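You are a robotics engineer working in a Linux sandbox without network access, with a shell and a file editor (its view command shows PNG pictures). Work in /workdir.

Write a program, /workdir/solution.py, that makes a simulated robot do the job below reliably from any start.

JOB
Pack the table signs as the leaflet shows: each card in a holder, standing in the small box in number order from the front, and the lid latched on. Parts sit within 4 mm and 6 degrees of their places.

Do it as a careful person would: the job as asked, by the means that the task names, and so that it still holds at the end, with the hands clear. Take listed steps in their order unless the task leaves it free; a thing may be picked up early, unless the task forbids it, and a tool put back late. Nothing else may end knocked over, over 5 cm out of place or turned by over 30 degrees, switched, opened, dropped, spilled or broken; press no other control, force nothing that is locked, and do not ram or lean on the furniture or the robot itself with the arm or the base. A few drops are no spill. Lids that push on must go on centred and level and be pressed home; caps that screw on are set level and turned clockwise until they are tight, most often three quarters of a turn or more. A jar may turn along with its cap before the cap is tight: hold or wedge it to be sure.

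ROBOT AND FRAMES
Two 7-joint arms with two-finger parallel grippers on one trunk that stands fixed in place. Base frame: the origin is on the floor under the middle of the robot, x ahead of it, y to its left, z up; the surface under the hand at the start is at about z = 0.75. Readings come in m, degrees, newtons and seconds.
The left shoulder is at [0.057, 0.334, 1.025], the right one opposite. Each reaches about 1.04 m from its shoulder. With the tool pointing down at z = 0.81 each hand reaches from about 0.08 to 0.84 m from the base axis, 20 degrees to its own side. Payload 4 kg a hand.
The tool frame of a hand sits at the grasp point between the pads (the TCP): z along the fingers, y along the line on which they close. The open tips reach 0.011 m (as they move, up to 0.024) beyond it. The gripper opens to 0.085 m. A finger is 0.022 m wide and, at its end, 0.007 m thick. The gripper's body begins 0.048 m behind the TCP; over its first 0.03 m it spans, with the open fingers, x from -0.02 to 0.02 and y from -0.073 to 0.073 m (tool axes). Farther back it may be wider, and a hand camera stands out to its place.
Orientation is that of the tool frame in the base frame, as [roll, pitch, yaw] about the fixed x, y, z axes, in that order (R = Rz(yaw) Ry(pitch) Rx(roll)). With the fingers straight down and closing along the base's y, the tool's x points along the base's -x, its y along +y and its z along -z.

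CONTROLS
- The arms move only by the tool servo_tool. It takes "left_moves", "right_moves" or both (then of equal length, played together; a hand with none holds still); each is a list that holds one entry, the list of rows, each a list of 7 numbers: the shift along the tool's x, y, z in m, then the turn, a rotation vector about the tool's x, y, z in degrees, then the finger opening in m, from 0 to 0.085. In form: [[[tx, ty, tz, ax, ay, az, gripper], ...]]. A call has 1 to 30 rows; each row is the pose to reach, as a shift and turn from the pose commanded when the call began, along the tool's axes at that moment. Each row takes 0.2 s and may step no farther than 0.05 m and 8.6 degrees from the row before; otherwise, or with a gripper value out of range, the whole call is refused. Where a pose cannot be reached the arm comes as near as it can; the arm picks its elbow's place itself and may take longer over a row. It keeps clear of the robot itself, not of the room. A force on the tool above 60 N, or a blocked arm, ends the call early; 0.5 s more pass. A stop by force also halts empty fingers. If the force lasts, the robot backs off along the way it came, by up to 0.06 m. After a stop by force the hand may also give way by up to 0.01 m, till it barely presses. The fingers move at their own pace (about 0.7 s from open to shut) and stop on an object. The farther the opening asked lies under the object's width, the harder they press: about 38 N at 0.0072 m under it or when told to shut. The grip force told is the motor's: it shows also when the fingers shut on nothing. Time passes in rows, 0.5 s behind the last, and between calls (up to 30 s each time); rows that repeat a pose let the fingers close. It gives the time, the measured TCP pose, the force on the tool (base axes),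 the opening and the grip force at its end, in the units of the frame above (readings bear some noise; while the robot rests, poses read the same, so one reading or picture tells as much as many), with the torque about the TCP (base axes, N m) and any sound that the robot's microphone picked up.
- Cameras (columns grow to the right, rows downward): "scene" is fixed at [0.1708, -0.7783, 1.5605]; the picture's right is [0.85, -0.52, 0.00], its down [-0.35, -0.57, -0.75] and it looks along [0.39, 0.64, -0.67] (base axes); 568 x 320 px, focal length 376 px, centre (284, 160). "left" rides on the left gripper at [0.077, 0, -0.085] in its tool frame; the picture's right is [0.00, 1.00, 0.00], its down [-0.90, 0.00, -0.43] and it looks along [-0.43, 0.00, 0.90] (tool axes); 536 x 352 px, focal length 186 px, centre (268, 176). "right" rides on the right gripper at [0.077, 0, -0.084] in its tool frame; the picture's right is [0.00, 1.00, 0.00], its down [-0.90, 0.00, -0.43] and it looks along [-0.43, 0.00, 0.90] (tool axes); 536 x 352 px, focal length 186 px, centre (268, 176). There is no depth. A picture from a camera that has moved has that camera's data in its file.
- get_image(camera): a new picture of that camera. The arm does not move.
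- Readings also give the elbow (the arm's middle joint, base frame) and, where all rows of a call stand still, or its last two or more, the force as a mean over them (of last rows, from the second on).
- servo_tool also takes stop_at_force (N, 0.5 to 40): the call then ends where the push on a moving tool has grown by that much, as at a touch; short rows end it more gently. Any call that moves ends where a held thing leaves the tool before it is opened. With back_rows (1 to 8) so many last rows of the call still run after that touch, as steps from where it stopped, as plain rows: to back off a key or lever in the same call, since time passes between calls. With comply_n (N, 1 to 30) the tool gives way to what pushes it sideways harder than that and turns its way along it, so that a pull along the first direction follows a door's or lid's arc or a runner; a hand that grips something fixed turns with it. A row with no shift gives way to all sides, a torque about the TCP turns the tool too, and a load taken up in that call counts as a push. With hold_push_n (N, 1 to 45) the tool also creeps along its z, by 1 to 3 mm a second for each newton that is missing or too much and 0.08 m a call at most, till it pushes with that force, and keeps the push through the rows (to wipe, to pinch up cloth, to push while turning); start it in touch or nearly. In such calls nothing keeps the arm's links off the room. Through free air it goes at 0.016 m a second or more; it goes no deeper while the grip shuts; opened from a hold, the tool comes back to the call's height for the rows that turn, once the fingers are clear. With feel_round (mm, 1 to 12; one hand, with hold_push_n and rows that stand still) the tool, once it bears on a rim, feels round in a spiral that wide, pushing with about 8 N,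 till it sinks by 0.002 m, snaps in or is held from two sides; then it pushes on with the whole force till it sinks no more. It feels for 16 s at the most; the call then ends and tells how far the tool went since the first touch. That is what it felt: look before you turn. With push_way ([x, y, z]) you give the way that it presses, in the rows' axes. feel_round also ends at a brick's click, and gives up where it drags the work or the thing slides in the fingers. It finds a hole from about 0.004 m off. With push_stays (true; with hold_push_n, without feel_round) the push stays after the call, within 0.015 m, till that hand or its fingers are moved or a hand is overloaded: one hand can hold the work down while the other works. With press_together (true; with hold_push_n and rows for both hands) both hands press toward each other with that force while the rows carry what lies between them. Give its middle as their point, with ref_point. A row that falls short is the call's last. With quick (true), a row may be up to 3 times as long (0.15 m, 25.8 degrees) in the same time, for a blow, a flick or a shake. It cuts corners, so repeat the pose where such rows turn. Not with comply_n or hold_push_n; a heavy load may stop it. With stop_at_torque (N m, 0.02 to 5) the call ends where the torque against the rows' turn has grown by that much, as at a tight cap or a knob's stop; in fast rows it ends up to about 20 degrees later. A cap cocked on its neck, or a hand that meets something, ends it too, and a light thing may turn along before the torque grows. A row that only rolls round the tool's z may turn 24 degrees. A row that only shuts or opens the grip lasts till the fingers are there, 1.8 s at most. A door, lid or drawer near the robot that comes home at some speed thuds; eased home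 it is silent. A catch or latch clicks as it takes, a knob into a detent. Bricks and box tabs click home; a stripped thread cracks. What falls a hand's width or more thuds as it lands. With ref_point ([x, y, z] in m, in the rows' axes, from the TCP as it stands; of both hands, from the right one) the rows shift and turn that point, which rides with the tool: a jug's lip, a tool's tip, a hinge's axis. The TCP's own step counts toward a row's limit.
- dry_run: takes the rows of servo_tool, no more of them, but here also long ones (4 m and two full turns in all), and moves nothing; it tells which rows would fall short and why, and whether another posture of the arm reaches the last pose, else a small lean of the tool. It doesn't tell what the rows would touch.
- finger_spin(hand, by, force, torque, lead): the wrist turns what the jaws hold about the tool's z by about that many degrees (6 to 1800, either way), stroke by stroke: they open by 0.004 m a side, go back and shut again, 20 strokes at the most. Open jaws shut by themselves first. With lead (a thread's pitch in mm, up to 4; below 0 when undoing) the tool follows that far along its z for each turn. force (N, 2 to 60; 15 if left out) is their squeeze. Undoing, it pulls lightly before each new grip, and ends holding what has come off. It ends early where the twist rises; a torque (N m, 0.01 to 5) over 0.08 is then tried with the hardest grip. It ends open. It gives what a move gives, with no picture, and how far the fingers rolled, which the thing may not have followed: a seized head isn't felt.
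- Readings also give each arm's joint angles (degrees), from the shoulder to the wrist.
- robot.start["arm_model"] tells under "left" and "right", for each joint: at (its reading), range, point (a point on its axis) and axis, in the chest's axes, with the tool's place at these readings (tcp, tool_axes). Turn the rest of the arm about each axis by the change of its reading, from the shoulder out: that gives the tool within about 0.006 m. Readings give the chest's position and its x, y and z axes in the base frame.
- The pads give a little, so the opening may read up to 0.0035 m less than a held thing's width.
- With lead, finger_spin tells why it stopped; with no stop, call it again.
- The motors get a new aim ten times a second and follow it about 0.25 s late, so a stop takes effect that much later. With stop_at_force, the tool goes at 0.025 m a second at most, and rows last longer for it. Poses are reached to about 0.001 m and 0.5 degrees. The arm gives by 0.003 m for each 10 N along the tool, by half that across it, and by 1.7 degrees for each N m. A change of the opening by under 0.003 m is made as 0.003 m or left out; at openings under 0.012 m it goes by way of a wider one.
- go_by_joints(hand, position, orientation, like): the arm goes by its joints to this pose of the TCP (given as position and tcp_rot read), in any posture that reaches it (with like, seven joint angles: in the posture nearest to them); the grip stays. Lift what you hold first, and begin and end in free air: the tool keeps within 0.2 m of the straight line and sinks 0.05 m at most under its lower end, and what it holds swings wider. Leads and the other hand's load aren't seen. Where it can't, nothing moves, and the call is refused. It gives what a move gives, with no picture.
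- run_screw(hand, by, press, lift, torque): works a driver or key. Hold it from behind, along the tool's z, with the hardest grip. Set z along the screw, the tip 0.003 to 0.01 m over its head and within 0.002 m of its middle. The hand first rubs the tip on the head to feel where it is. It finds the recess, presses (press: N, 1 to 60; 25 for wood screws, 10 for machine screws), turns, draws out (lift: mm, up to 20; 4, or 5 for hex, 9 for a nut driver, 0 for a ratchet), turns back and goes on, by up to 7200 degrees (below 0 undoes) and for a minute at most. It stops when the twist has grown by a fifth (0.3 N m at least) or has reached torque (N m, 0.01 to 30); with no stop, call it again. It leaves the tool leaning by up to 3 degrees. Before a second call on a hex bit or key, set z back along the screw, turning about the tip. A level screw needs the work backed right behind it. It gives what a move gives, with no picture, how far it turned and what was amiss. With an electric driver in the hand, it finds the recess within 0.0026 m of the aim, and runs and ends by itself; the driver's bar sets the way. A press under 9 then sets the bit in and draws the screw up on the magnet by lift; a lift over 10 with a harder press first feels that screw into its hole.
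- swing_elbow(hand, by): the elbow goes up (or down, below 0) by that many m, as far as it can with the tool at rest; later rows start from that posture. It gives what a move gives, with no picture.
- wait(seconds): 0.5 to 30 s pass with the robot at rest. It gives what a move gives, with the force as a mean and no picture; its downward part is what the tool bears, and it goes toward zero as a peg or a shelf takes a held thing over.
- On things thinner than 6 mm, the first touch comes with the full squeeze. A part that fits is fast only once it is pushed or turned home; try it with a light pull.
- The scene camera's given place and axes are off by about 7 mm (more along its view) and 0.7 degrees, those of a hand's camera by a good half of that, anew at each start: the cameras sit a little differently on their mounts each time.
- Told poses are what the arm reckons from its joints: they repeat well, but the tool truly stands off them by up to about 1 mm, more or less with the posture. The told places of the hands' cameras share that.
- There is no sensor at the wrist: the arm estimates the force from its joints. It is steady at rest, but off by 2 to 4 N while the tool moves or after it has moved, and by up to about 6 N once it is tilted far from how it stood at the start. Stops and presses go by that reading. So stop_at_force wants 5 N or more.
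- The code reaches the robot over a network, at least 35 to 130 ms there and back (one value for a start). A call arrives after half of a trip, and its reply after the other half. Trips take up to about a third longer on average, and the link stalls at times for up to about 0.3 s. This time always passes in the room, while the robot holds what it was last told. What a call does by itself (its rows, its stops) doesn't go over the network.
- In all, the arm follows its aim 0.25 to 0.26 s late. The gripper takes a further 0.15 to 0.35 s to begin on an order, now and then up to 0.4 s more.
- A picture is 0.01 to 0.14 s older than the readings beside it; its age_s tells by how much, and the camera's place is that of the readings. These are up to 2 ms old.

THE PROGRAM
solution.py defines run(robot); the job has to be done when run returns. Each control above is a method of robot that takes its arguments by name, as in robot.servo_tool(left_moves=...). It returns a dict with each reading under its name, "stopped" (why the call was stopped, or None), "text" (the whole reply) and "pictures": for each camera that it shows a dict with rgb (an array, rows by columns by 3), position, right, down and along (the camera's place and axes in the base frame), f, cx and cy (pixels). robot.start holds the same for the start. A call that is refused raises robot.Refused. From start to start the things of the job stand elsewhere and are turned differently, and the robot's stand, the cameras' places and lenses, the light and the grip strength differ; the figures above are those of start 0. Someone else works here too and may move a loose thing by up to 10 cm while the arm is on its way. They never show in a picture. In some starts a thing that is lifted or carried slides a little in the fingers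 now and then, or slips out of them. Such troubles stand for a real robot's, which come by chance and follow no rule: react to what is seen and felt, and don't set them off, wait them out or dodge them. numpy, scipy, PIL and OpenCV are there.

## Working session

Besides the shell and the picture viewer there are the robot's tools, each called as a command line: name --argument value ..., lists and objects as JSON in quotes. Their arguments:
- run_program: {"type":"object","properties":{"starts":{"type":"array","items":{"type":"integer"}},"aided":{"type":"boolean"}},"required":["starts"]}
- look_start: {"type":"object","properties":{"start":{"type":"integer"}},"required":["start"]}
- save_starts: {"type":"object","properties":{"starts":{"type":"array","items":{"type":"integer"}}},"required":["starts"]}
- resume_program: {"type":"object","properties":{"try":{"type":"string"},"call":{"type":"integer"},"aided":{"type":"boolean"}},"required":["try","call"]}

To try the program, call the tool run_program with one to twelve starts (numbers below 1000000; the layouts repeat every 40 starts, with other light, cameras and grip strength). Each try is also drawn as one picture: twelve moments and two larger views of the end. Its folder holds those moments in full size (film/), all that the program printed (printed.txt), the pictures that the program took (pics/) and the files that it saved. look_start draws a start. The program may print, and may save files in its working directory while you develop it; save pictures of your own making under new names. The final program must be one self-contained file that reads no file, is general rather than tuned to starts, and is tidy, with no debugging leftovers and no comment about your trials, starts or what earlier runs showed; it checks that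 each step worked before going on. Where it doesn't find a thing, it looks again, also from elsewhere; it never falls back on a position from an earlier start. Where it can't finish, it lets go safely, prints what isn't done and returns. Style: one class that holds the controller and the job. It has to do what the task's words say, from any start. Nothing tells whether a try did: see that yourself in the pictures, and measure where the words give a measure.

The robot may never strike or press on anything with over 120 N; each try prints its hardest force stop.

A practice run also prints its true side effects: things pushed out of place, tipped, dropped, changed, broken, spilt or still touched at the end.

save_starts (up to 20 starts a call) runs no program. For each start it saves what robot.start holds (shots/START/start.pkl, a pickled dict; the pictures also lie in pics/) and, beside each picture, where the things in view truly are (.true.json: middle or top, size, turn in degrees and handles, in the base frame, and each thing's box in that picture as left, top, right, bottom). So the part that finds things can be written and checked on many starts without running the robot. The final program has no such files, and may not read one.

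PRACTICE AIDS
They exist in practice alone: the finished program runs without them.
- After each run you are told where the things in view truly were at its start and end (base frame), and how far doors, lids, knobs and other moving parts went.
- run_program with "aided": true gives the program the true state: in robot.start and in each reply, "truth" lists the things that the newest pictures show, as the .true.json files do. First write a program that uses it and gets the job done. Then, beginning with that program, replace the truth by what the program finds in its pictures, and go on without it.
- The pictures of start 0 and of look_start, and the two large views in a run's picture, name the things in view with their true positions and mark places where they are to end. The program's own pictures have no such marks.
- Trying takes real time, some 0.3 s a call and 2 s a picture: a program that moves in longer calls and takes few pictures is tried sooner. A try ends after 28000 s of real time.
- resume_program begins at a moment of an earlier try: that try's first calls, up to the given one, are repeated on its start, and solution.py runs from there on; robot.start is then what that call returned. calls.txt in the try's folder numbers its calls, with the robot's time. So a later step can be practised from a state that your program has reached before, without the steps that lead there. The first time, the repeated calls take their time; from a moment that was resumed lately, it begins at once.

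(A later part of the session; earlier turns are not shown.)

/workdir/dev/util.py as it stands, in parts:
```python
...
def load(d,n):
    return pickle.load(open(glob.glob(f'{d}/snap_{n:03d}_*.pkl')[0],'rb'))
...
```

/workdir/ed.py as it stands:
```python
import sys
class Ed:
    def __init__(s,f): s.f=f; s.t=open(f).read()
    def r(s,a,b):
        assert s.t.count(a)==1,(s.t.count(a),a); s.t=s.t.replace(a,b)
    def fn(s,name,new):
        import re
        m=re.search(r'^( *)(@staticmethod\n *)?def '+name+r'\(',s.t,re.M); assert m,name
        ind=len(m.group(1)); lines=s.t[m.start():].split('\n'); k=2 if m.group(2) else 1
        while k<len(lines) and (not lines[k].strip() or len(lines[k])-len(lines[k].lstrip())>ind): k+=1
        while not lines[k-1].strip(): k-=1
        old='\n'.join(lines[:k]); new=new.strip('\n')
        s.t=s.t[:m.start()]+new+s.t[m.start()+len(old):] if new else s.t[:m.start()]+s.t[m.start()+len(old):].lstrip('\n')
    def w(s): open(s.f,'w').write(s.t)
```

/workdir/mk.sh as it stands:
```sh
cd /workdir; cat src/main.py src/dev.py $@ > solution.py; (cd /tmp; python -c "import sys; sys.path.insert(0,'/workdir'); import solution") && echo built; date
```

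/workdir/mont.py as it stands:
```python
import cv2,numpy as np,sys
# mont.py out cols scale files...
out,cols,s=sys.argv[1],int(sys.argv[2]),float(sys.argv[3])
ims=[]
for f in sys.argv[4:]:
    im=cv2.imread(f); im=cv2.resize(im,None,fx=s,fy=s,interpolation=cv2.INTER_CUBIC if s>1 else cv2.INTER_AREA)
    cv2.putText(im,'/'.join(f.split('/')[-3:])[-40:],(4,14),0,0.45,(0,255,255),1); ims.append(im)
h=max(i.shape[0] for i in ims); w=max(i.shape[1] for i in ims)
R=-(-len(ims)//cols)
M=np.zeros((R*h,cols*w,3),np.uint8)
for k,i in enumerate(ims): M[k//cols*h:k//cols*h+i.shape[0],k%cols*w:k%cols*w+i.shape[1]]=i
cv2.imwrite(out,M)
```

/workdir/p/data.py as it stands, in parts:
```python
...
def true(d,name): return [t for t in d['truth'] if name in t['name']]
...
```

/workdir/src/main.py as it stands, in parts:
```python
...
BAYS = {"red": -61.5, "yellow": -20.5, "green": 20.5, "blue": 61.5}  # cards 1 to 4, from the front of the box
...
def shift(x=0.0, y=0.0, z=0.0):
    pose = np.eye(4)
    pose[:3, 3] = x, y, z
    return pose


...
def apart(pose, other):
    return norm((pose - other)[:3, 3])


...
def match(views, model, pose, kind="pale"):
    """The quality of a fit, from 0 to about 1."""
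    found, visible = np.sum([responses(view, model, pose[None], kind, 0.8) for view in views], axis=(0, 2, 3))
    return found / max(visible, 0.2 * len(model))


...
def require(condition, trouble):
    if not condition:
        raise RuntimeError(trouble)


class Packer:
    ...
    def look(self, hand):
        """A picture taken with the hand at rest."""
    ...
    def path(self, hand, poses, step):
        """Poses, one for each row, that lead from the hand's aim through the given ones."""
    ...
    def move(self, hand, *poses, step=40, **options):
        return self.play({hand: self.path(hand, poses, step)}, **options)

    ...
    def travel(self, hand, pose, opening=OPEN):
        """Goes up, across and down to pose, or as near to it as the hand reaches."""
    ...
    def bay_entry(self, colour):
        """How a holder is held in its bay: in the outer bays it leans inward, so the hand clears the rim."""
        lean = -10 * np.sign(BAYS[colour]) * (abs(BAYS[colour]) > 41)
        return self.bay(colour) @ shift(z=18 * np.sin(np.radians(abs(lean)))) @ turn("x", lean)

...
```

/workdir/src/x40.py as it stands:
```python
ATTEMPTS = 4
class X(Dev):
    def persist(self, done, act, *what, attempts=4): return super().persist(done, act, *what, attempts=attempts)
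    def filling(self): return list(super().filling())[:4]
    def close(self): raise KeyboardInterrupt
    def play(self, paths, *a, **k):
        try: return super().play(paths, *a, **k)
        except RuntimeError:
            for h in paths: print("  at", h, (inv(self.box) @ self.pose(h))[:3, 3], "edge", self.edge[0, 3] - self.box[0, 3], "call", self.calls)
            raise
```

View /tmp/m.png

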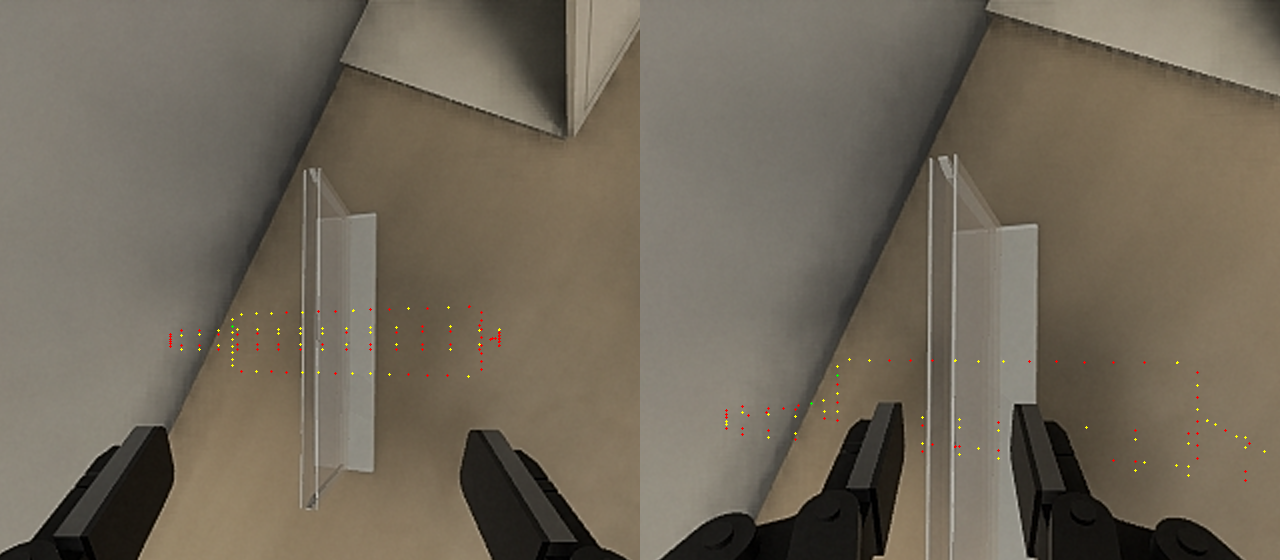

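```bash
cd /workdir; python - <<'E'
import glob,re,numpy as np,collections
D=collections.defaultdict(list)
for f in sorted(glob.glob('runs/*/log.txt')):
    r=int(f.split('/')[1][:3])
    if r<88: continue
    prev=None
    for l in open(f):
        m=re.match(r'\s*(\d+) (\S+)\s+(\S+)\s+(\S+)\s+q (\S+) step \[(.*?)\](?: err \[(.*?)\])?',l)
        if not m: continue
        n,c,mod,k,q,s,e=m.groups(); s=np.array(s.split(),float); e=np.array(e.split(),float) if e else np.full(3,np.nan)
        if c=='lift_holder' and prev==(c,int(n)-1): c='lift2'
        D[c,mod].append((float(q),*s[:3],*e,f.split('/')[1],n)); prev=(m.group(2),int(n))
np.set_printoptions(precision=2,suppress=True,linewidth=170)
for k,v in D.items():
    a=np.array([x[:7] for x in v]); good=np.linalg.norm(a[:,4:6],axis=1)<8
    if good.sum()>20: print(k,len(a),good.sum(),'q',np.percentile(a[good,0],[0,0.5,2,50]),'|dx|',np.percentile(abs(a[good,1]),[50,98,100]),'|dy|',np.percentile(abs(a[good,2]),[98,100]))
for x in D['lift2','HOLDER']:
    if np.hypot(x[1],x[2])>3: print(x)
E
sed -n 894,1137p src/main.py
```

```text
('bay_filled', 'BOX') 746 744 q [0.63 0.64 0.67 0.75] |dx| [0.   0.11 0.3 ] |dy| [0.2 0.4]
('bay_filled', 'HOLDER') 1678 1456 q [0.26 0.3  0.32 0.48] |dx| [0.5 4.  4. ] |dy| [0.9 1.3]
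('lift_holder', 'HOLDER') 380 377 q [0.57 0.6  0.62 0.82] |dx| [0.  0.1 0.3] |dy| [0.1 0.1]
('lift2', 'HOLDER') 371 371 q [0.5  0.51 0.6  0.8 ] |dx| [0.2 1.2 6.2] |dy| [0.7 1.2]
('enter_bay', 'BOX') 342 342 q [0.49 0.57 0.58 0.73] |dx| [0.1  0.82 2.5 ] |dy| [0.7 1.4]
('enter_bay', 'HOLDER') 342 342 q [0.16 0.26 0.37 0.55] |dx| [0.3 1.5 1.5] |dy| [0.5 0.5]
('card_seated', 'BOX') 438 438 q [0.64 0.66 0.68 0.76] |dx| [0.  0.4 0.6] |dy| [0.3 0.6]
('card_seated', 'CARD_TOP') 438 212 q [0.47 0.48 0.49 0.64] |dx| [0.9  2.58 4.2 ] |dy| [1.5 2. ]
('take_card', 'CARD_TOP') 438 438 q [0.33 0.36 0.4  0.62] |dx| [0.1  1.03 1.8 ] |dy| [0.8 1.6]
('measure_card', '?') 270 116 q [0.64 0.69 0.73 0.86] |dx| [0.7  1.87 2.  ] |dy| [0. 0.]
('measure_card', 'CARD_FACE') 270 270 q [0.68 0.72 0.74 0.85] |dx| [0.1 0.9 1.3] |dy| [3.4 3.9]
('insert_card', 'BOX') 432 432 q [0.53 0.58 0.62 0.75] |dx| [0.1 0.8 1.2] |dy| [1.1 2.7]
('latch_raised', 'BOX') 440 440 q [0.62 0.62 0.63 0.76] |dx| [0.  0.3 0.9] |dy| [0.32 0.8 ]
('see_latch', 'BOX') 440 440 q [0.45 0.45 0.47 0.66] |dx| [0.  0.1 0.5] |dy| [0.1 0.2]
('lid_seated', 'LID') 423 271 q [0.42 0.44 0.48 0.7 ] |dx| [0.1  2.92 5.9 ] |dy| [1.3 5.8]
('take_lid', 'LID') 198 197 q [0.4  0.43 0.44 0.83] |dx| [0.1  1.51 3.  ] |dy| [1.4 3. ]
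('put_lid_on', 'BOX') 224 224 q [0.47 0.47 0.52 0.69] |dx| [0.   0.46 0.9 ] |dy| [0.3 0.6]
('put_lid_on', 'LID') 118 118 q [0.53 0.54 0.56 0.63] |dx| [0.3  1.57 3.1 ] |dy| [1.1 1.2]
('see_latch', 'SHUT_BOX') 442 442 q [0.49 0.52 0.54 0.69] |dx| [0.  0.1 0.2] |dy| [0.2 1. ]
('find_leaning', 'CARD_TOP') 180 97 q [0.01 0.02 0.04 0.2 ] |dx| [0.4  2.51 2.6 ] |dy| [16.22 16.4 ]
('signs_upright', 'BOX') 78 78 q [0.68 0.69 0.7  0.74] |dx| [0.  0.1 0.2] |dy| [0.15 0.2 ]
('run', 'BOX') 112 112 q [0.59 0.6  0.61 0.64] |dx| [0.  0.1 0.1] |dy| [0.1 0.2]
(0.68, np.float64(5.6), np.float64(-0.4), np.float64(0.0), np.float64(5.0), np.float64(-0.1), np.float64(0.0), '125_start211', '23')
(0.69, np.float64(5.2), np.float64(-0.4), np.float64(0.0), np.float64(4.9), np.float64(-0.1), np.float64(0.0), '125_start211', '31')
(0.69, np.float64(5.6), np.float64(-0.5), np.float64(0.0), np.float64(5.0), np.float64(-0.2), np.float64(0.0), '125_start211', '39')
(0.7, np.float64(6.2), np.float64(0.0), np.float64(0.0), np.float64(5.3), np.float64(-0.2), np.float64(0.0), '125_start211', '47')
    # Cards

    def mouth(self, hand, colour, grip, height):
        """A card with its foot this high over its holder's mouth; at the end of the reach it leans to the robot."""
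        mouth = facing(self.box @ self.slots[colour], yaw_of(self.box) - 90 * SIDE[hand]) @ shift(z=62)
        cards = [mouth @ turn("x", -lean) @ shift(z=height) for lean in np.linspace(0, 4 * (hand == "right"), 9)]
        return next((card for card in cards if reaches(hand, card @ grip)), cards[-1])

    def reaches_mouth(self, hand, colour, grip):
        high = (grip @ (0, 0, TIP, 1))[2] > 38
        return high and reaches(hand, *(self.mouth(hand, colour, grip, height) @ grip for height in (-35, 50)))

    def showing(self, hand):
        """Where a hand shows its card, and the pose from which the other hand looks at the card's face."""
        card = shift(np.clip(self.box[0, 3], 540, 640), self.box[1, 3] + 215, 865) @ turn("z", -15 * SIDE[hand])
        return card, card @ shift(0, -135 * SIDE[hand], 50) @ tool(90 * SIDE[hand], 58)

    def see_flat(self, hand, colour, guess):
        self.travel(hand, shift(*guess[:2, 3], 900) @ tool(-45 * SIDE[hand], 20))
        views = [self.look(hand)]
        fits = search(views, CARD_FLAT, shift(*guess[:2, 3], TABLE), (110, 110), 180, colour, count=12)
        flat, quality = best(refine(views, CARD_FLAT, fit, (3, 60, 0, 0, 0, 2), colour) for fit, _ in fits)
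        require(quality > 0.5, f"the {colour} card is not where it was seen")
        return flat

    def rub(self, hand, opening, poses):
        """Presses the fingertips on a flat card and takes it along."""
        self.park(OTHER[hand])
        self.travel(hand, shift(z=35) @ poses[0], opening)
        self.move(hand, shift(z=-10) @ poses[0], step=5, stop_at_force=6)
        require(self.aim[hand][2, 3] - poses[0][2, 3] < 8, f"something is in the way of the {hand} hand")
        press = {"pressing": True, "hold_push_n": 10, "push_way": (-self.aim[hand][2, :3]).tolist()}
        self.play({hand: [self.aim[hand]] * 3}, **press)
        self.aim[hand] = self.pose(hand)
        rise = self.aim[hand][2, 3] - poses[0][2, 3]
        self.move(hand, *(shift(z=rise) @ pose for pose in poses[1:]), step=15, **press)
        self.aim[hand] = self.pose(hand)
        self.move(hand, shift(z=25) @ self.aim[hand], step=15)

    def plan_stroke(self, start, end, leans):
        """The hand, and its poses with the shut fingertips at start and at end."""
        blocks, plans = self.obstacles(), []
        for hand, heading, lean in product(SIDE, (-90, -45, 0), leans):
            tips = shift(z=lean / 6) @ tool(heading * SIDE[hand], lean) @ shift(z=-TIP)
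            ends = [shift(*place[:3, 3]) @ tips for place in (start, end)]
            if reaches(hand, *ends):
                plans.append((max(0, 15 - clearance(gripper_balls(0), blocks, *ends)) + 0.1 * lean, hand, ends))
        require(plans, "no hand can get at the fallen card")
        return min(plans, key=first)[1:]

    def drag_card(self, start, end):
        hand, ends = self.plan_stroke(level(start, TABLE + 2), level(end, TABLE + 2), (0, 20, 35))
        self.rub(hand, 0, ends)
        return hand

    def rake(self, card):
        """Draws a card by its far edge off the thing that it lies on, toward the lane."""
        way = (self.lane() - card @ shift(z=35))[:2, 3]
        way /= norm(way)
        rim = [card @ shift(x, 0, z) for x, z in ((0, 0), (0, 70), (-70, 35), (70, 35))]
        behind = shift(*-19 * way, -8) @ max(rim, key=lambda point: point[2, 3] - way @ point[:2, 3])
        behind[2, 3] = max(behind[2, 3], TABLE + 18)
        hand, (start, _) = self.plan_stroke(behind, shift(*60 * way) @ behind, (0,))
        self.park(OTHER[hand])
        self.travel(hand, shift(z=35) @ start, opening=0)
        self.move(hand, start, step=5, stop_at_force=5)
        self.move(hand, shift(*70 * way) @ self.aim[hand], step=5, stop_at_force=10)
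        self.move(hand, shift(*-5 * way, 25) @ self.aim[hand], step=15)

    def turn_card(self, flat, twist):
        """A flat card turns with two fingertips only while it slides, so they go round in small circles."""
        hand = min(SIDE, key=lambda hand: abs(norm(stretch(hand, flat @ tool())) - 500))
        press = facing(flat, -20 * SIDE[hand] - twist / 2) @ shift(z=12.5) @ tool()
        laps = np.ceil(abs(twist) / 22)
        self.rub(hand, OPEN, [shift(18 * np.cos(2 * np.pi * laps * share) - 18, 18 * np.sin(2 * np.pi * laps * share))
                              @ press @ turn("z", -twist * share) for share in np.linspace(0, 1, int(8 * laps) + 1)])
        return hand

    @staticmethod
    def edge_grip(card):
        """The tool round the near end of a flat card's header, rolled up so that the hand clears the table."""
        return card @ shift(-48, 0, 59) @ turn("x", -30 * card[2, 1]) @ pinch(-10, 0)

    def plan_edge(self, flat):
        """The hand, and where a flat card has to lie for it with one end over the table's edge."""
        blocks, plans = self.obstacles() + [(self.edge @ shift(300, 0, -50), (300, 900, 50))], []
        for hand, y, skew in product(SIDE, range(-90, 91, 15), range(-15, 16, 5)):
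            goal = self.edge @ shift(15, self.lane()[1, 3] + y) @ turn("z", skew - 90 * SIDE[hand])
            around = self.edge_grip(facing(goal @ LYING, 0))
            if reaches(hand, around, around @ shift(z=-45)):
                room = clearance(gripper_balls(34), blocks, around, around @ shift(z=-45))
                twist = abs(offset(goal, flat)[5])
                plans.append((30 * max(0, 10 - room) + 0.3 * abs(y) + abs(skew) + 0.5 * twist, hand, goal))
        require(plans, "no hand can get at the table's edge")
        return min(plans, key=first)[1:]

    def take_flat_card(self, colour, flat):
        """Slides a fallen card part way over the table's edge and takes it there by its faces."""
        taker, goal = self.plan_edge(flat)
        hand = "left" if flat[1, 3] > 0 else "right"
        self.park(OTHER[hand])
        for _ in range(10):
            flat = self.see_flat(hand, colour, flat)
            twist = offset(goal, flat)[5]
            if abs(twist) > 12 and apart(flat, self.lane()) > 35:
                hand, flat = self.drag_card(flat, self.lane()), self.lane()
            elif abs(twist) > 12:
                hand = self.turn_card(flat, np.clip(1.15 * twist, -66, 66))
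            elif apart(flat, goal) > 15 or abs(flat[0, 3] - goal[0, 3]) > 4:
                hand, flat = self.drag_card(shift(35) @ flat, shift(35) @ goal), goal
            else:
                break
        else:
            raise RuntimeError(f"the {colour} card does not get to the table's edge")
        self.park(OTHER[taker])
        around = self.edge_grip(facing(goal @ LYING, 0))
        around[1, 3] = self.edge_grip(facing(flat @ LYING, 0))[1, 3]
        self.travel(taker, around @ shift(z=-45), opening=34)
        self.approach(taker, around)
        self.fingers(taker, 0)
        self.move(taker, shift(z=50) @ around, step=10)
        self.grasp(taker, self.pose(taker) @ inv(pinch(48, 0, -48)), 1.6)
        self.move(taker, shift(20, 0, 110) @ around, shift(110, 0, 200) @ around, step=25)
        self.home(taker)

    def find_card(self, colour):
        """The best fit of a card that has fallen on or against something, at the rack or at the box."""
        views, fits = self.overview + self.inspect("right"), []
        for middle, span, turns in ((self.lane() @ shift(0, 90, 11), (140, 210, 11), (180, 15, 45)),
                                    (self.box @ shift(z=50), (90, 110, 46), (180, 15, 90)),
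                                    (self.box @ shift(z=25), (70, 70, 22), (180, 60, 90))):
            fits += search_askew(views, CARD_FACE, middle, span, turns, kind=colour)
        return refine(views, CARD_FACE, best(fits)[0], (25, 2, 2, 3, 3, 3), colour, samples=8000, rounds=20)

    def lay_down(self, hand):
        """Stands the held card in the lane so that it leans away from the table's edge, and lets it fall flat."""
        pose = self.lane() @ shift(-40) @ turn("y", 20) @ tool(-90 * SIDE[hand], 25)
        corners = pose @ self.held[hand] @ np.array(list(product((-70, 70), (0,), (0, 70), (1,)))).T
        pose = shift(*(pose[:2, 3] - corners[:2].mean(1)), TABLE - corners[2].min()) @ pose
        self.rise(hand, 1010)
        self.move(hand, shift(z=1010 - pose[2, 3]) @ pose, shift(z=30) @ pose)
        self.move(hand, shift(z=-40) @ self.aim[hand], step=5, stop_at_force=6)
        self.release(hand, 14, 40)

    def take_askew_card(self, colour, card):
        """Pinches a card by a raised edge; one that lies low and flat is drawn down onto the table."""
        crowded = card[2, 2] < 0.94 and self.attempt % 2  # its top may rest against another card's
        grips = [(cost + crowded * grip[0] + flip / 6,
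                  shift(z=35) @ turn("xz", (flip, end)) @ shift(z=-35) @ pinch(*grip))
                 for flip, end, (cost, *grip) in product((0, 180), (0, 180), CARD_GRIPS)]
        plans = (abs(card[2, 1]) < 0.8 or card[2, 3] > TABLE + 60) and self.plan_rescue(card, grips, 1.6)
        if not plans:
            return self.rake(card)
        hand, grip, _ = plans[0]
        self.rescue(card, plans[0], 1.6)
        self.held[hand] = self.held[hand] @ turn("z", 180 * (grip[0, 0] < 0))
        if grip[2, 2] > -0.4:
            self.lay_down(hand)

    def take_card(self, colour):
        flat, quality = best(search(self.overview, CARD_FLAT, shift(620, 100, TABLE), (330, 400), 180, colour))
        if quality > 0.45:
            self.cards.pop(colour, None)
            return self.take_flat_card(colour, flat)
        guess = self.cards.get(colour)
        if self.attempt:
            card, quality = self.find_card(colour)
            if quality > 0.28 and (guess is None or quality > match(self.overview, CARD_FACE, guess, colour) + 0.2):
                self.cards.pop(colour, None)
                return self.take_askew_card(colour, card)
        require(guess is not None, f"the {colour} card is not to be seen")
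        self.park("right")
        direct = [pinch(47, lean, -0.75 * lean) for lean in (10, 20, 30, 40)]
        grips = [grip for grip in direct if self.reaches_mouth("left", colour, grip)]
        grips += [pinch(47, lean, lean - 70) for lean in (40, 30, 20, 10)]  # these leave room for the other hand
        grip = next((grip for grip in grips if reaches("left", guess @ grip, guess @ grip @ shift(z=-40))), None)
        require(grip is not None, f"the {colour} card is out of reach")
        self.travel("left", guess @ grip @ shift(z=-70))
        card = locate([self.look("left")], CARD_TOP, guess, 0.25, colour + " card", colour, (3, 3, 0, 0, 0, 1.5))
        require(apart(card, guess) < 22, f"the {colour} card has been moved")
        self.fingers("left", 14)
        self.move("left", card @ grip @ shift(z=-45))
        again, quality = refine([self.look("left")], CARD_TOP, card, (25, 6, 0, 0, 0, 3), colour)
        require(quality > 0.25 and apart(again, card) < 5, f"the {colour} card has been moved")
        self.approach("left", card @ grip)
        self.grasp("left", card, 1.6)
        del self.cards[colour]
        self.carry("left", card @ shift(z=25), card @ shift(z=110), step=20)

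    def measure_card(self, hand, colour):
        """The other hand looks at how the card sits in the fingers."""
        card, witness = self.showing(hand)
        self.travel(hand, card @ inv(self.held[hand]))
        self.travel(OTHER[hand], self.carried(hand) @ inv(card) @ witness)
        views, guess, pads = [self.look(OTHER[hand])], self.carried(hand), self.pose(hand) @ shift(z=14)
        card = inv(pads) @ guess
        slid, _ = refine(views, placed(CARD_FACE, card), pads, (18, 0, 18, 0, 45, 0), colour, samples=15000)
        seen, quality = refine(views, CARD_FACE, slid @ card, (4, 4, 4, 0, 3, 0), colour)
        require(quality > 0.45, f"the {colour} card is not to be seen in the hand")
        self.held[hand] = self.held[hand] @ nudges([offset(seen, guess) * (1, 0, 1, 0, 1, 0)])[0]

    def hand_over(self, giver):
        taker = OTHER[giver]
        self.park(taker)
        card = shift(np.clip(self.box[0, 3] - 40, 520, 640), self.box[1, 3] + 215, 865) @ turn("z", -90 * SIDE[giver])
        self.carry(giver, card)
        grip = card @ turn("z", 180) @ pinch(50, 44, -42)
        self.travel(taker, grip @ shift(z=-60), opening=20)
        self.approach(taker, grip)
        self.grasp(taker, self.carried(giver) @ turn("z", 180), 1.6)
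        self.origin[taker] = self.origin[giver]
        self.release(giver, 20, 32)
        self.park(giver)

    def insert_card(self, colour):
        if not self.held:
            self.take_card(colour)
        if not self.held:
            return
        for _ in range(3):
            hand = next(iter(self.held))
            self.measure_card(hand, colour)
            if self.reaches_mouth(hand, colour, inv(self.held[hand])):
                break
            self.hand_over(hand)
        else:
            raise RuntimeError(f"no hand reaches the holder for the {colour} card")
        self.park(OTHER[hand])
        over = partial(self.mouth, hand, colour, inv(self.held[hand]))
        self.carry(hand, shift(*self.box[:2, 1] * 180) @ over(50), over(50))
        self.find_box([self.look(hand)])
        self.carry(hand, over(44), over(14), step=15)
        self.find_box([self.look(hand)])
        self.carry(hand, over(10), over(-36), step=4, stop_at_force=6)
        if offset(self.carried(hand), over(0))[2] < -25:
            self.release(hand, 14, 50)
        else:
            print(f"The {colour} card met the edge of its holder.")
            self.carry(hand, over(50), step=15)

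    def card_seated(self, colour):
        views = self.inspect(min(SIDE, key=lambda hand: apart(self.aim[hand], self.box)))
        self.find_box(views)
        seat = self.box @ self.slots[colour] @ shift(z=4)
```

```bash
cd /workdir; python - <<'E'
import glob,pickle
out={}
for f in sorted(glob.glob('runs/112_*/v_*_measure_card.pkl')):
    d=pickle.load(open(f,'rb')); r=f.split('/')[1]
    out.setdefault(r,[]).append((d['hand'],f[:-3]+'png',[ (t['name'][:3],t['yaw']) for t in d['truth'] if 'table card' in t['name'] and t['centre'][2]>.85]))
for r,v in out.items():
    if any(h=='left' for h,*_ in v): print(r,[(h,f[-22:-17],y) for h,f,y in v])
E
ls runs/124_start206/pics | grep png | tail -32 | tr '\n' ' '; ls shots | head -50 | tr '\n' ' '; python - <<'E'
import json,glob
f=sorted(glob.glob('/workdir/shots/*/pics/*left*.true.json'))[0]
d=json.load(open(f)); d=d if isinstance(d,list) else d.get('things',d)
print([t for t in d if 'card' in t['name']][:1])
E
```

```text
112_start193 [('right', 'v_036', [('red', -15.0)]), ('left', 'v_037', [('red', -165.0)]), ('right', 'v_044', [('yel', -15.0)]), ('right', 'v_051', [('gre', -15.0)]), ('right', 'v_058', [('blu', -15.0)])]
112_start197 [('right', 'v_061', [('red', -15.0)]), ('right', 'v_068', [('yel', -15.0)]), ('right', 'v_075', [('gre', -15.0)]), ('right', 'v_082', [('blu', -15.0)]), ('left', 'v_094', [('blu', 15.0)])]
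112_start201 [('right', 'v_029', [('red', -15.0)]), ('right', 'v_036', [('yel', -15.0)]), ('right', 'v_043', [('gre', -15.0)]), ('right', 'v_050', [('blu', -14.0)]), ('left', 'v_051', [('blu', -165.0)])]
112_start203 [('right', 'v_029', [('red', -15.0)]), ('right', 'v_036', [('yel', -15.0)]), ('right', 'v_043', [('gre', -15.0)]), ('left', 'v_059', [('blu', 15.0)])]
274_left.png 277_left.png 284_right.png 296_left.png 299_right.png 301_right.png 308_right.png 310_right.png 313_left.png 315_left.png 317_left.png 324_left.png 326_left.png 328_left.png 332_right.png 334_right.png 336_right.png 343_right.png 345_right.png 347_right.png 350_right.png 352_right.png 354_right.png 362_right.png 369_right.png 371_right.png 373_right.png 375_left.png 384_right.png 386_right.png 388_right.png 390_left.png 0 1 10 11 12 13 14 15 16 17 18 19 2 20 21 22 23 24 25 26 27 28 29 3 30 31 32 33 34 35 36 37 38 39 4 5 6 7 8 9 [{'name': 'red table card', 'centre': [0.538, 0.329, 0.791], 'size': [0.14, 0.002, 0.07], 'yaw': -10.0, 'tilt': 3, 'foot_top_z': [0.756, 0.826], 'box': [268, 119, 283, 188]}]
```

```bash
cd /workdir; python mont.py /tmp/m.png 3 0.8 runs/112_start193/v_036_measure_card.png runs/112_start193/v_037_measure_card.png runs/112_start197/v_094_measure_card.png runs/112_start197/v_082_measure_card.png runs/112_start201/v_051_measure_card.png runs/112_start203/v_059_measure_card.png
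```

```text
(no output)
```

View /tmp/m.png

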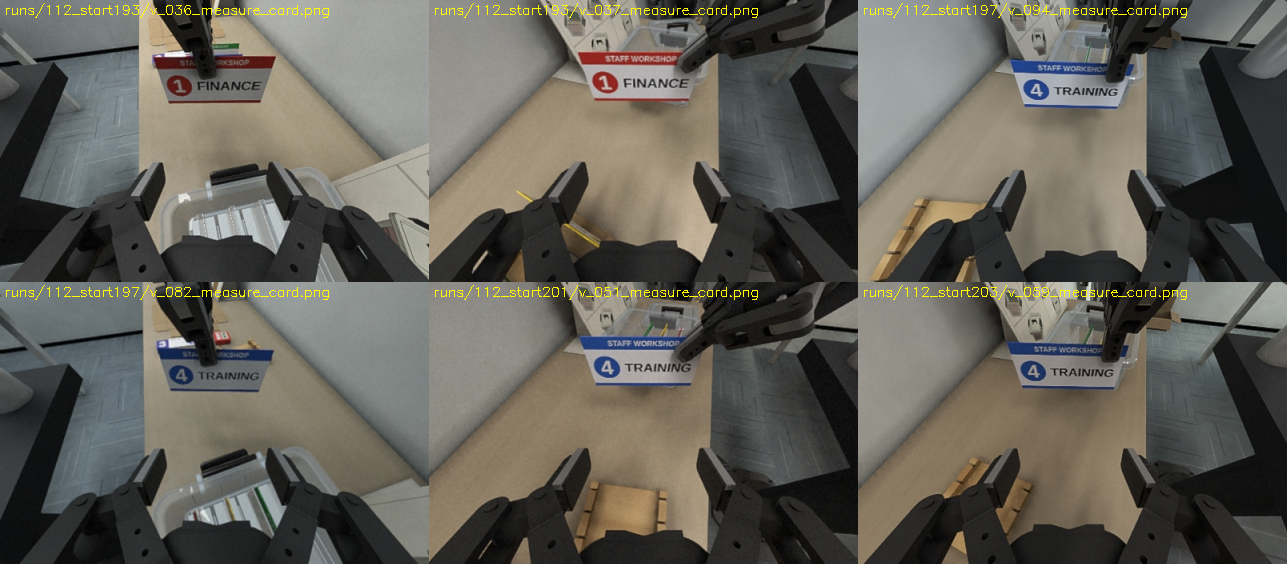

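```bash
cd /workdir; cat > solution.py <<'E'
def run(robot):
    s = robot.start
    print(s["right_position"], s["right_tcp_rot"], s["right_finger_gap"], s.get("stopped"))
    print(s["text"][:500])
E
```

```text
(no output)
```

resume_program --try "124_start214" --call 52 --aided true

```text
start 214: the program ran to its end; ended at 93 s after 0 calls; force stops 0; side effects: none; picture: runs/126_start214/film.png
truly, at the start (base frame, m): small clear box middle [0.681, -0.114, 0.797], turned -87.0 degrees; lid with the black handle middle [0.662, -0.43, 0.769], turned -95.0 degrees; acrylic sign holder middle [0.543, 0.151, 0.781], turned -89.0 degrees; red table card middle [0.677, 0.314, 0.791], turned -3.0 degrees; acrylic sign holder middle [0.636, 0.097, 0.781], turned -92.0 degrees; yellow table card middle [0.674, 0.254, 0.791], turned -3.0 degrees; acrylic sign holder middle [0.705, 0.134, 0.781], turned -94.0 degrees; green table card middle [0.678, 0.344, 0.791], turned -3.0 degrees; acrylic sign holder middle [0.885, 0.09, 0.781], turned -64.0 degrees; blue table card middle [0.675, 0.28, 0.791], turned -3.0 degrees; card rack middle [0.676, 0.297, 0.76], turned -3.0 degrees; marker pack middle [0.615, 0.435, 0.759], turned -3.0 degrees; left latch of the small box middle [0.675, -0.001, 0.81], turned to 158.0 degrees (shut 0.0, open 158.0); right latch of the small box middle [0.687, -0.228, 0.81], turned to 158.0 degrees (shut 0.0, open 158.0); red timer middle [0.765, 0.435, 0.759], turned -95.0 degrees
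truly, at the end (base frame, m): small clear box middle [0.681, -0.114, 0.797], turned -87.0 degrees; lid with the black handle middle [0.662, -0.43, 0.769], turned -95.0 degrees; acrylic sign holder middle [0.543, 0.151, 0.781], turned -89.0 degrees; red table card middle [0.677, 0.314, 0.791], turned -3.0 degrees; acrylic sign holder middle [0.743, -0.111, 0.785], turned -87.0 degrees; yellow table card middle [0.674, 0.254, 0.791], turned -3.0 degrees; acrylic sign holder middle [0.156, -0.139, 0.077], turned 41.0 degrees; green table card middle [0.678, 0.344, 0.791], turned -3.0 degrees; acrylic sign holder middle [0.885, 0.09, 0.781], turned -64.0 degrees; blue table card middle [0.675, 0.28, 0.791], turned -3.0 degrees; right latch of the small box middle [0.687, -0.228, 0.81], turned to 158.0 degrees (shut 0.0, open 158.0); brown kit box left front ear middle [0.567, 0.591, 0.751], turned to -0.0 degrees (shut 90.0, open 0.0); marker pack middle [0.615, 0.435, 0.759], turned -3.0 degrees; brown kit box inner wall middle [0.69, 0.531, 0.751], turned to -0.0 degrees (shut 90.0, open 0.0); brown kit box left side middle [0.567, 0.713, 0.751], turned to 0.0 degrees (shut 90.0, open 0.0); brown kit box wall top middle [0.69, 0.56, 0.751], turned to -0.0 degrees (shut 90.0, open 0.0)
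truly, parts that move: left latch of the small box turns from 0 (shut) to 158 (open) degrees: 158 at the start, 158 to 158 on the way, 158 at the end; right latch of the small box turns from 0 (shut) to 158 (open) degrees: 158 at the start, 158 to 158 on the way, 158 at the end; brown kit box inner wall turns from 90 (shut) to 0 (open) degrees: -0 at the start, -0 to -0 on the way, -0 at the end; brown kit box left front ear turns from 90 (shut) to 0 (open) degrees: -0 at the start, -0 to -0 on the way, -0 at the end; brown kit box left side turns from 90 (shut) to 0 (open) degrees: 0 at the start, 0 to 0 on the way, 0 at the end; brown kit box wall top turns from 90 (shut) to 0 (open) degrees: -0 at the start, -0 to -0 on the way, -0 at the end
[0.5697, -0.3305, 1.0497] [179.8, -30.2, 20.3] 0.0848 None
time_s: 93.4
left_position: [0.4403, 0.4895, 1.0098]
left_tcp_rot: [179.9, -9.9, -30.3]
left_force: [-1.2, 1.1, 0.6]
left_wrist_torque: [0.14, -0.06, 0.07]
left_finger_gap: 0.0852
left_grip_force: 0.0
left_joint angles: [-29.1, 12.8, 0.4, 99.8, -9.8, 62.9, 63.9]
left_elbow: [0.1391, 0.3801, 1.435]
right_position: [0.5697, -0.3305, 1.0497]
right_tcp_rot: [179.8, -30.2, 20.3]
right_force: [0.1, 0.1, -0.5]
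right_wrist_torque: [-0.02, -0.07, 0.07]
right_finger_gap: 0.0848
right_grip_force: 0.0
right
```

```bash
cd /workdir; cat > solution.py <<'E'
def run(robot):
    s = robot.start
    print(s["right_position"], s["right_tcp_rot"], s["right_finger_gap"], s.get("stopped"), [l for l in s["text"].split("\n") if l.startswith("heard")])
E
```

```text
(no output)
```

resume_program --try "124_start214" --call 51

```text
start 214: the program ran to its end; ended at 89 s after 0 calls; force stops 0; side effects: none; picture: runs/127_start214/film.png
truly, at the start (base frame, m): small clear box middle [0.681, -0.114, 0.797], turned -87.0 degrees; lid with the black handle middle [0.662, -0.43, 0.769], turned -95.0 degrees; acrylic sign holder middle [0.543, 0.151, 0.781], turned -89.0 degrees; red table card middle [0.677, 0.314, 0.791], turned -3.0 degrees; acrylic sign holder middle [0.636, 0.097, 0.781], turned -92.0 degrees; yellow table card middle [0.674, 0.254, 0.791], turned -3.0 degrees; acrylic sign holder middle [0.705, 0.134, 0.781], turned -94.0 degrees; green table card middle [0.678, 0.344, 0.791], turned -3.0 degrees; acrylic sign holder middle [0.885, 0.09, 0.781], turned -64.0 degrees; blue table card middle [0.675, 0.28, 0.791], turned -3.0 degrees; card rack middle [0.676, 0.297, 0.76], turned -3.0 degrees; marker pack middle [0.615, 0.435, 0.759], turned -3.0 degrees; left latch of the small box middle [0.675, -0.001, 0.81], turned to 158.0 degrees (shut 0.0, open 158.0); right latch of the small box middle [0.687, -0.228, 0.81], turned to 158.0 degrees (shut 0.0, open 158.0); red timer middle [0.765, 0.435, 0.759], turned -95.0 degrees
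truly, at the end (base frame, m): small clear box middle [0.681, -0.114, 0.797], turned -87.0 degrees; lid with the black handle middle [0.662, -0.43, 0.769], turned -95.0 degrees; acrylic sign holder middle [0.543, 0.151, 0.781], turned -89.0 degrees; red table card middle [0.677, 0.314, 0.791], turned -3.0 degrees; acrylic sign holder middle [0.743, -0.111, 0.785], turned -87.0 degrees; yellow table card middle [0.674, 0.254, 0.791], turned -3.0 degrees; acrylic sign holder middle [0.33, -0.01, 0.497], turned -168.0 degrees; green table card middle [0.678, 0.344, 0.791], turned -3.0 degrees; acrylic sign holder middle [0.885, 0.09, 0.781], turned -64.0 degrees; blue table card middle [0.675, 0.28, 0.791], turned -3.0 degrees; right latch of the small box middle [0.687, -0.228, 0.81], turned to 158.0 degrees (shut 0.0, open 158.0); left latch of the small box middle [0.675, -0.001, 0.81], turned to 158.0 degrees (shut 0.0, open 158.0); brown kit box left front ear middle [0.567, 0.591, 0.751], turned to -0.0 degrees (shut 90.0, open 0.0); marker pack middle [0.615, 0.435, 0.759], turned -3.0 degrees; table sign leaflet middle [0.893, -0.303, 0.895], turned -90.0 degrees; brown kit box inner wall middle [0.69, 0.531, 0.751], turned to -0.0 degrees (shut 90.0, open 0.0)
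truly, parts that move: left latch of the small box turns from 0 (shut) to 158 (open) degrees: 158 at the start, 158 to 158 on the way, 158 at the end; right latch of the small box turns from 0 (shut) to 158 (open) degrees: 158 at the start, 158 to 158 on the way, 158 at the end; brown kit box inner wall turns from 90 (shut) to 0 (open) degrees: -0 at the start, -0 to -0 on the way, -0 at the end; brown kit box left front ear turns from 90 (shut) to 0 (open) degrees: -0 at the start, -0 to -0 on the way, -0 at the end; brown kit box left side turns from 90 (shut) to 0 (open) degrees: 0 at the start, 0 to 0 on the way, 0 at the end
[0.6324, -0.1261, 0.9451] [-169.0, -24.8, 88.0] 0.0 stopped in row 8 (right hand): the held thing left the tool; the commanded pose is now the measured one []
```

```bash
cd /workdir; cp src/main.py src/main_v3j.py; python - <<'E'
import sys; sys.path.insert(0,'/workdir')
from ed import Ed
e=Ed('src/main.py')
e.r("""require(quality > 0.4 and apart(again, holder) < 4, "the holder has been moved")""","""require(quality > 0.4 and apart(again, holder) < 7 + 2 * self.attempt, "the holder has been moved")""")
e.r("""require(quality > 0.25 and apart(again, card) < 5, f"the {colour} card has been moved")""","""require(quality > 0.25 and apart(again, card) < 5 + self.attempt, f"the {colour} card has been moved")""")
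e.r("""        self.travel(hand, shift(z=120) @ self.bay_entry(colour) @ grip)
        view = self.look(hand)
""","""        over = shift(z=120) @ self.bay_entry(colour) @ grip
        self.travel(hand, shift(*self.box[:2, 0] * -BAYS[colour]) @ over)  # across the rim far from the table's edge
        self.move(hand, over, step=15)
        view = self.look(hand)
""")
e.w()
E
awk 'length>120' src/main.py; sed -n 405,460p src/main.py; sed -n 318,392p src/main.py
```

```text
        raise RuntimeError(trouble)


class Packer:
    """The controller and the job. A step that goes wrong raises RuntimeError and is tried again after a new look."""

    def __init__(self, robot):
        self.robot = robot
        self.state = dict(robot.start)
        self.mount = {hand: calibrate(robot.start["pictures"][hand]["rgb"]) for hand in SIDE}
        self.aim = {hand: self.pose(hand) for hand in SIDE}
        self.opening = dict.fromkeys(SIDE, OPEN)
        self.held = {}  # for a hand that holds something, that thing's pose in the tool frame
        self.origin = {}  # and where that thing was taken
        self.cramped = set()  # the hands whose arm fell short in its present posture
        self.clicks = 0  # heard since the lid was put on
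        self.pressed = False  # whether both latches have since then clicked or borne a hard push
        self.attempt = 0  # at the present step
        self.headroom = 0  # extra height while something that has fallen may stick up
        self.viewpoints = cycle(VIEWPOINTS)
        self.overview = []
        self.inspection = {}  # views into the box since the hands last moved
        self.box = None
        self.covered = False  # whether the lid is known to sit on the box
        self.edge = None  # the table's front edge, x pointing onto the table
        self.holders = []
        self.cards = {}  # the cards that stand in the rack
        self.slots = {}  # the holders that stand in their bays, in the box's frame
        self.leaning = []  # signs that have tipped in their bays: colour, and how far the top is off
        self.latches = {}  # how far the latch on each hand's side stands open
        self.lid = None  # where the lid lay on the table

    # Readings and motion

    def note(self, reply):
        self.state.update(reply)
        self.clicks += reply["text"].count("click")
        return reply

    def pose(self, hand):
        return shift(*np.multiply(self.state[hand + "_position"], 1000)) @ turn("xyz", self.state[hand + "_tcp_rot"])

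    def gap(self, hand):
        return self.state[hand + "_finger_gap"] * 1000

    def force(self, hand):
        return np.array(self.state[hand + "_force"])

    def look(self, hand):
        """A picture taken with the hand at rest."""
        for _ in range(3):
            before = self.pose(hand)
            rgb = self.note(self.robot.get_image(camera=hand))["pictures"][hand]["rgb"]
            if norm(offset(self.pose(hand), before) * (1, 1, 1, 3, 3, 3)) < 0.8:
                break
        clear = finger_mask(self.mount[hand], self.gap(hand), rgb.shape[:2])
def best(fits):
    return max(fits, key=lambda fit: fit[1])


def refine(views, model, pose, spread, kind="pale", samples=1500, rounds=12, prior=0.002):
    """The best fit within plus or minus spread (shifts and turns) of pose, and its quality."""
    steps = random.uniform(-1, 1, (samples, 6))
    steps[0] = 0
    for k in range(rounds):
        marks = score(views, model, pose @ nudges(steps * spread), kind, 1.6 if k < 2 else 0.8)
        kept = steps[np.argsort(prior * (steps ** 2).sum(1) - marks)[:max(40 - 3 * k, 20)]]
        a, b, c = kept[random.integers(len(kept), size=(3, 250))]
        bred = a + (b - c) * random.random((250, 1)) + random.normal(size=a.shape) * 0.15 * 0.7 ** k
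        steps = np.r_[kept, np.clip(bred, -1, 1)]
    pose = pose @ nudges(steps[:1] * spread)[0]
    return pose, match(views, model, pose, kind)


def sift(views, model, middle, steps, kind, count):
    """Of very many steps from middle, the few distinct poses that fit best."""
    mixed = random.permutation(model)
    for probes, keep in ((20, 25000), (60, 3000), (len(model), 3000)):
        parts = np.array_split(steps, len(steps) // 20000 + 1)
        marks = np.concatenate([score(views, mixed[:probes], middle @ nudges(part), kind, 1.6) for part in parts])
        steps = steps[np.argsort(-marks)[:keep]]
    poses = []
    while len(steps) and len(poses) < count:
        poses.append(middle @ nudges(steps[:1])[0])
        steps = steps[norm((steps - steps[0])[:, :3], axis=1) > 20]
    return poses


def search(views, model, middle, span, turns, kind="pale", count=3):
    """Fits from all over a level rectangle (half sizes span), turned by up to turns degrees."""
    grid = np.meshgrid(np.arange(-span[0], span[0], 6), np.arange(-span[1], span[1], 6), np.arange(-turns, turns, 5))
    x, y, yaw = (axis.ravel() for axis in grid)
    poses = sift(views, model, middle, np.c_[x, y, np.zeros((len(x), 3)), yaw], kind, count)
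    return [refine(views, model, pose, (9, 9, 0, 0, 0, 6), kind, samples=500) for pose in poses]


def search_askew(views, model, middle, span, turns, heading=0, kind="pale"):
    """Fits of a thing that is turned about all three axes, with its middle and its lowest point within span."""
    points = model[:, 0, :3]
    corners = points[ConvexHull(points, qhull_options="QJ").vertices]
    steps = np.empty((1000000, 6), np.float32)
    for part in np.split(steps, 50):
        spread = random.uniform(-1, 1, part.shape) * np.r_[span, turns]
        rotation = Rotation.from_euler("xyz", spread[:, 3:] + (0, 0, heading), degrees=True)
        part[:, :2] = spread[:, :2] - rotation.apply(corners.mean(0))[:, :2]
        part[:, 2] = spread[:, 2] - (rotation.as_matrix()[:, 2] @ corners.T).min(1)
        part[:, 3:] = rotation.as_rotvec(degrees=True)
    poses = sift(views, model, middle, steps, kind, 6)
    poses = [refine(views, model, pose, (25, 7, 7, 12, 6, 6), kind)[0] for pose in poses]
    return [refine(views, model, pose, (8, 4, 8, 6, 5, 3), kind, rounds=20) for pose in poses]


def locate(views, model, guess, least, name, kind="pale", fine=(3, 3, 4, 0, 0, 1.5)):
    """The pose of a thing that should stand about at guess."""
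    rough, _ = refine(views, model, guess, (25, 25, 0, 0, 0, 8), kind, samples=4000)
    pose, quality = refine(views, model, rough, fine, kind)
    require(quality > least, f"the {name} is not where it was seen")
    return pose


def calibrate(rgb):
    """Where a hand's camera truly sits in the tool frame, from its picture of the open fingers."""
    nominal = shift(76.8, 0, -84.6) @ turn("xyz", (-25.5, 0, 90))
    views = [view_of(rgb, nominal, np.ones(rgb.shape[:2], np.float32))]
    rough, _ = refine(views, FINGERS, np.eye(4), (13, 13, 13, 0, 0, 0), samples=20000, rounds=4)
    fingers, _ = refine(views, FINGERS, rough, (2, 2, 2, 1.2, 1.2, 1.2), rounds=18, prior=0.01)
    return inv(fingers) @ nominal


def latch_angle(view, box, hand):
    """How far the black latch on that hand's side stands open, by its silhouette."""
```

```bash
cd /workdir; sh mk.sh src/x40.py
```

```text
built
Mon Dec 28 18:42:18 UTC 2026
```

run_program --starts '[211]' --aided true

```text
start 211: the program ran to its end; ended at 265 s after 154 calls; force stops 0; side effects: none; picture: runs/128_start211/film.png
truly, at the start (base frame, m): small clear box middle [0.671, -0.1, 0.797], turned -82.0 degrees; lid with the black handle middle [0.686, -0.395, 0.769], turned 18.0 degrees; acrylic sign holder middle [0.543, 0.168, 0.781], turned -93.0 degrees; red table card middle [0.657, 0.337, 0.791], turned 6.0 degrees; acrylic sign holder middle [0.641, 0.119, 0.781], turned -102.0 degrees; yellow table card middle [0.663, 0.278, 0.791], turned 6.0 degrees; acrylic sign holder middle [0.715, 0.162, 0.781], turned -87.0 degrees; green table card middle [0.654, 0.367, 0.791], turned 6.0 degrees; acrylic sign holder middle [0.899, 0.064, 0.781], turned -61.0 degrees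; blue table card middle [0.66, 0.304, 0.791], turned 6.0 degrees; left latch of the small box middle [0.655, 0.012, 0.81], turned to 158.0 degrees (shut 0.0, open 158.0); right latch of the small box middle [0.687, -0.212, 0.81], turned to 158.0 degrees (shut 0.0, open 158.0); card rack middle [0.659, 0.32, 0.76], turned 6.0 degrees; marker pack middle [0.615, 0.435, 0.759], turned -3.0 degrees
truly, at the end (base frame, m): small clear box middle [0.671, -0.1, 0.797], turned -82.0 degrees; lid with the black handle middle [0.686, -0.395, 0.769], turned 18.0 degrees; acrylic sign holder middle [0.65, -0.103, 0.785], turned -82.0 degrees; red table card middle [0.657, 0.337, 0.791], turned 6.0 degrees; acrylic sign holder middle [0.732, -0.091, 0.785], turned -82.0 degrees; yellow table card middle [0.663, 0.278, 0.791], turned 6.0 degrees; acrylic sign holder middle [0.61, -0.109, 0.785], turned -82.0 degrees; green table card middle [0.654, 0.367, 0.791], turned 6.0 degrees; acrylic sign holder middle [0.69, -0.096, 0.785], turned -82.0 degrees; blue table card middle [0.66, 0.304, 0.791], turned 6.0 degrees; right latch of the small box middle [0.687, -0.212, 0.81], turned to 157.9 degrees (shut 0.0, open 158.0); left latch of the small box middle [0.655, 0.012, 0.81], turned to 157.9 degrees (shut 0.0, open 158.0); brown kit box left front ear middle [0.567, 0.591, 0.751], turned to -0.0 degrees (shut 90.0, open 0.0); table sign leaflet middle [0.913, -0.289, 0.895], turned -90.0 degrees; marker pack middle [0.615, 0.435, 0.759], turned -3.0 degrees; brown kit box inner wall middle [0.69, 0.531, 0.751], turned to -0.0 degrees (shut 90.0, open 0.0)
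truly, parts that move: left latch of the small box turns from 0 (shut) to 158 (open) degrees: 158 at the start, 157.9 to 158 on the way, 157.9 at the end; right latch of the small box turns from 0 (shut) to 158 (open) degrees: 158 at the start, 157.9 to 158 on the way, 157.9 at the end; brown kit box inner wall turns from 90 (shut) to 0 (open) degrees: -0 at the start, -0 to -0 on the way, -0 at the end; brown kit box left front ear turns from 90 (shut) to 0 (open) degrees: -0 at the start, -0 to -0 on the way, -0 at the end; brown kit box left side turns from 90 (shut) to 0 (open) degrees: 0 at the start, 0 to 0 on the way, 0 at the end; brown kit box wall top turns from 90 (shut) to 0 (open) degrees: -0 at the start, -0 to -0 on the way, -0 at the end; brown kit box front wall turns from 90 (shut) to 0 (open) degrees: -0 at the start, -0 to -0 on the way, -0 at the end
  (call 8, picture 0)
Trouble: the holder is not where it was seen.
  (call 44, picture 12)
  (call 120, picture 32)
t 265.0 calls 154 pictures 43
```

```bash
cd /workdir; cp src/main.py solution.py; md5sum solution.py
```

```text
7f7aa4b56a2b54c87d02f787a71fca5b  solution.py
```

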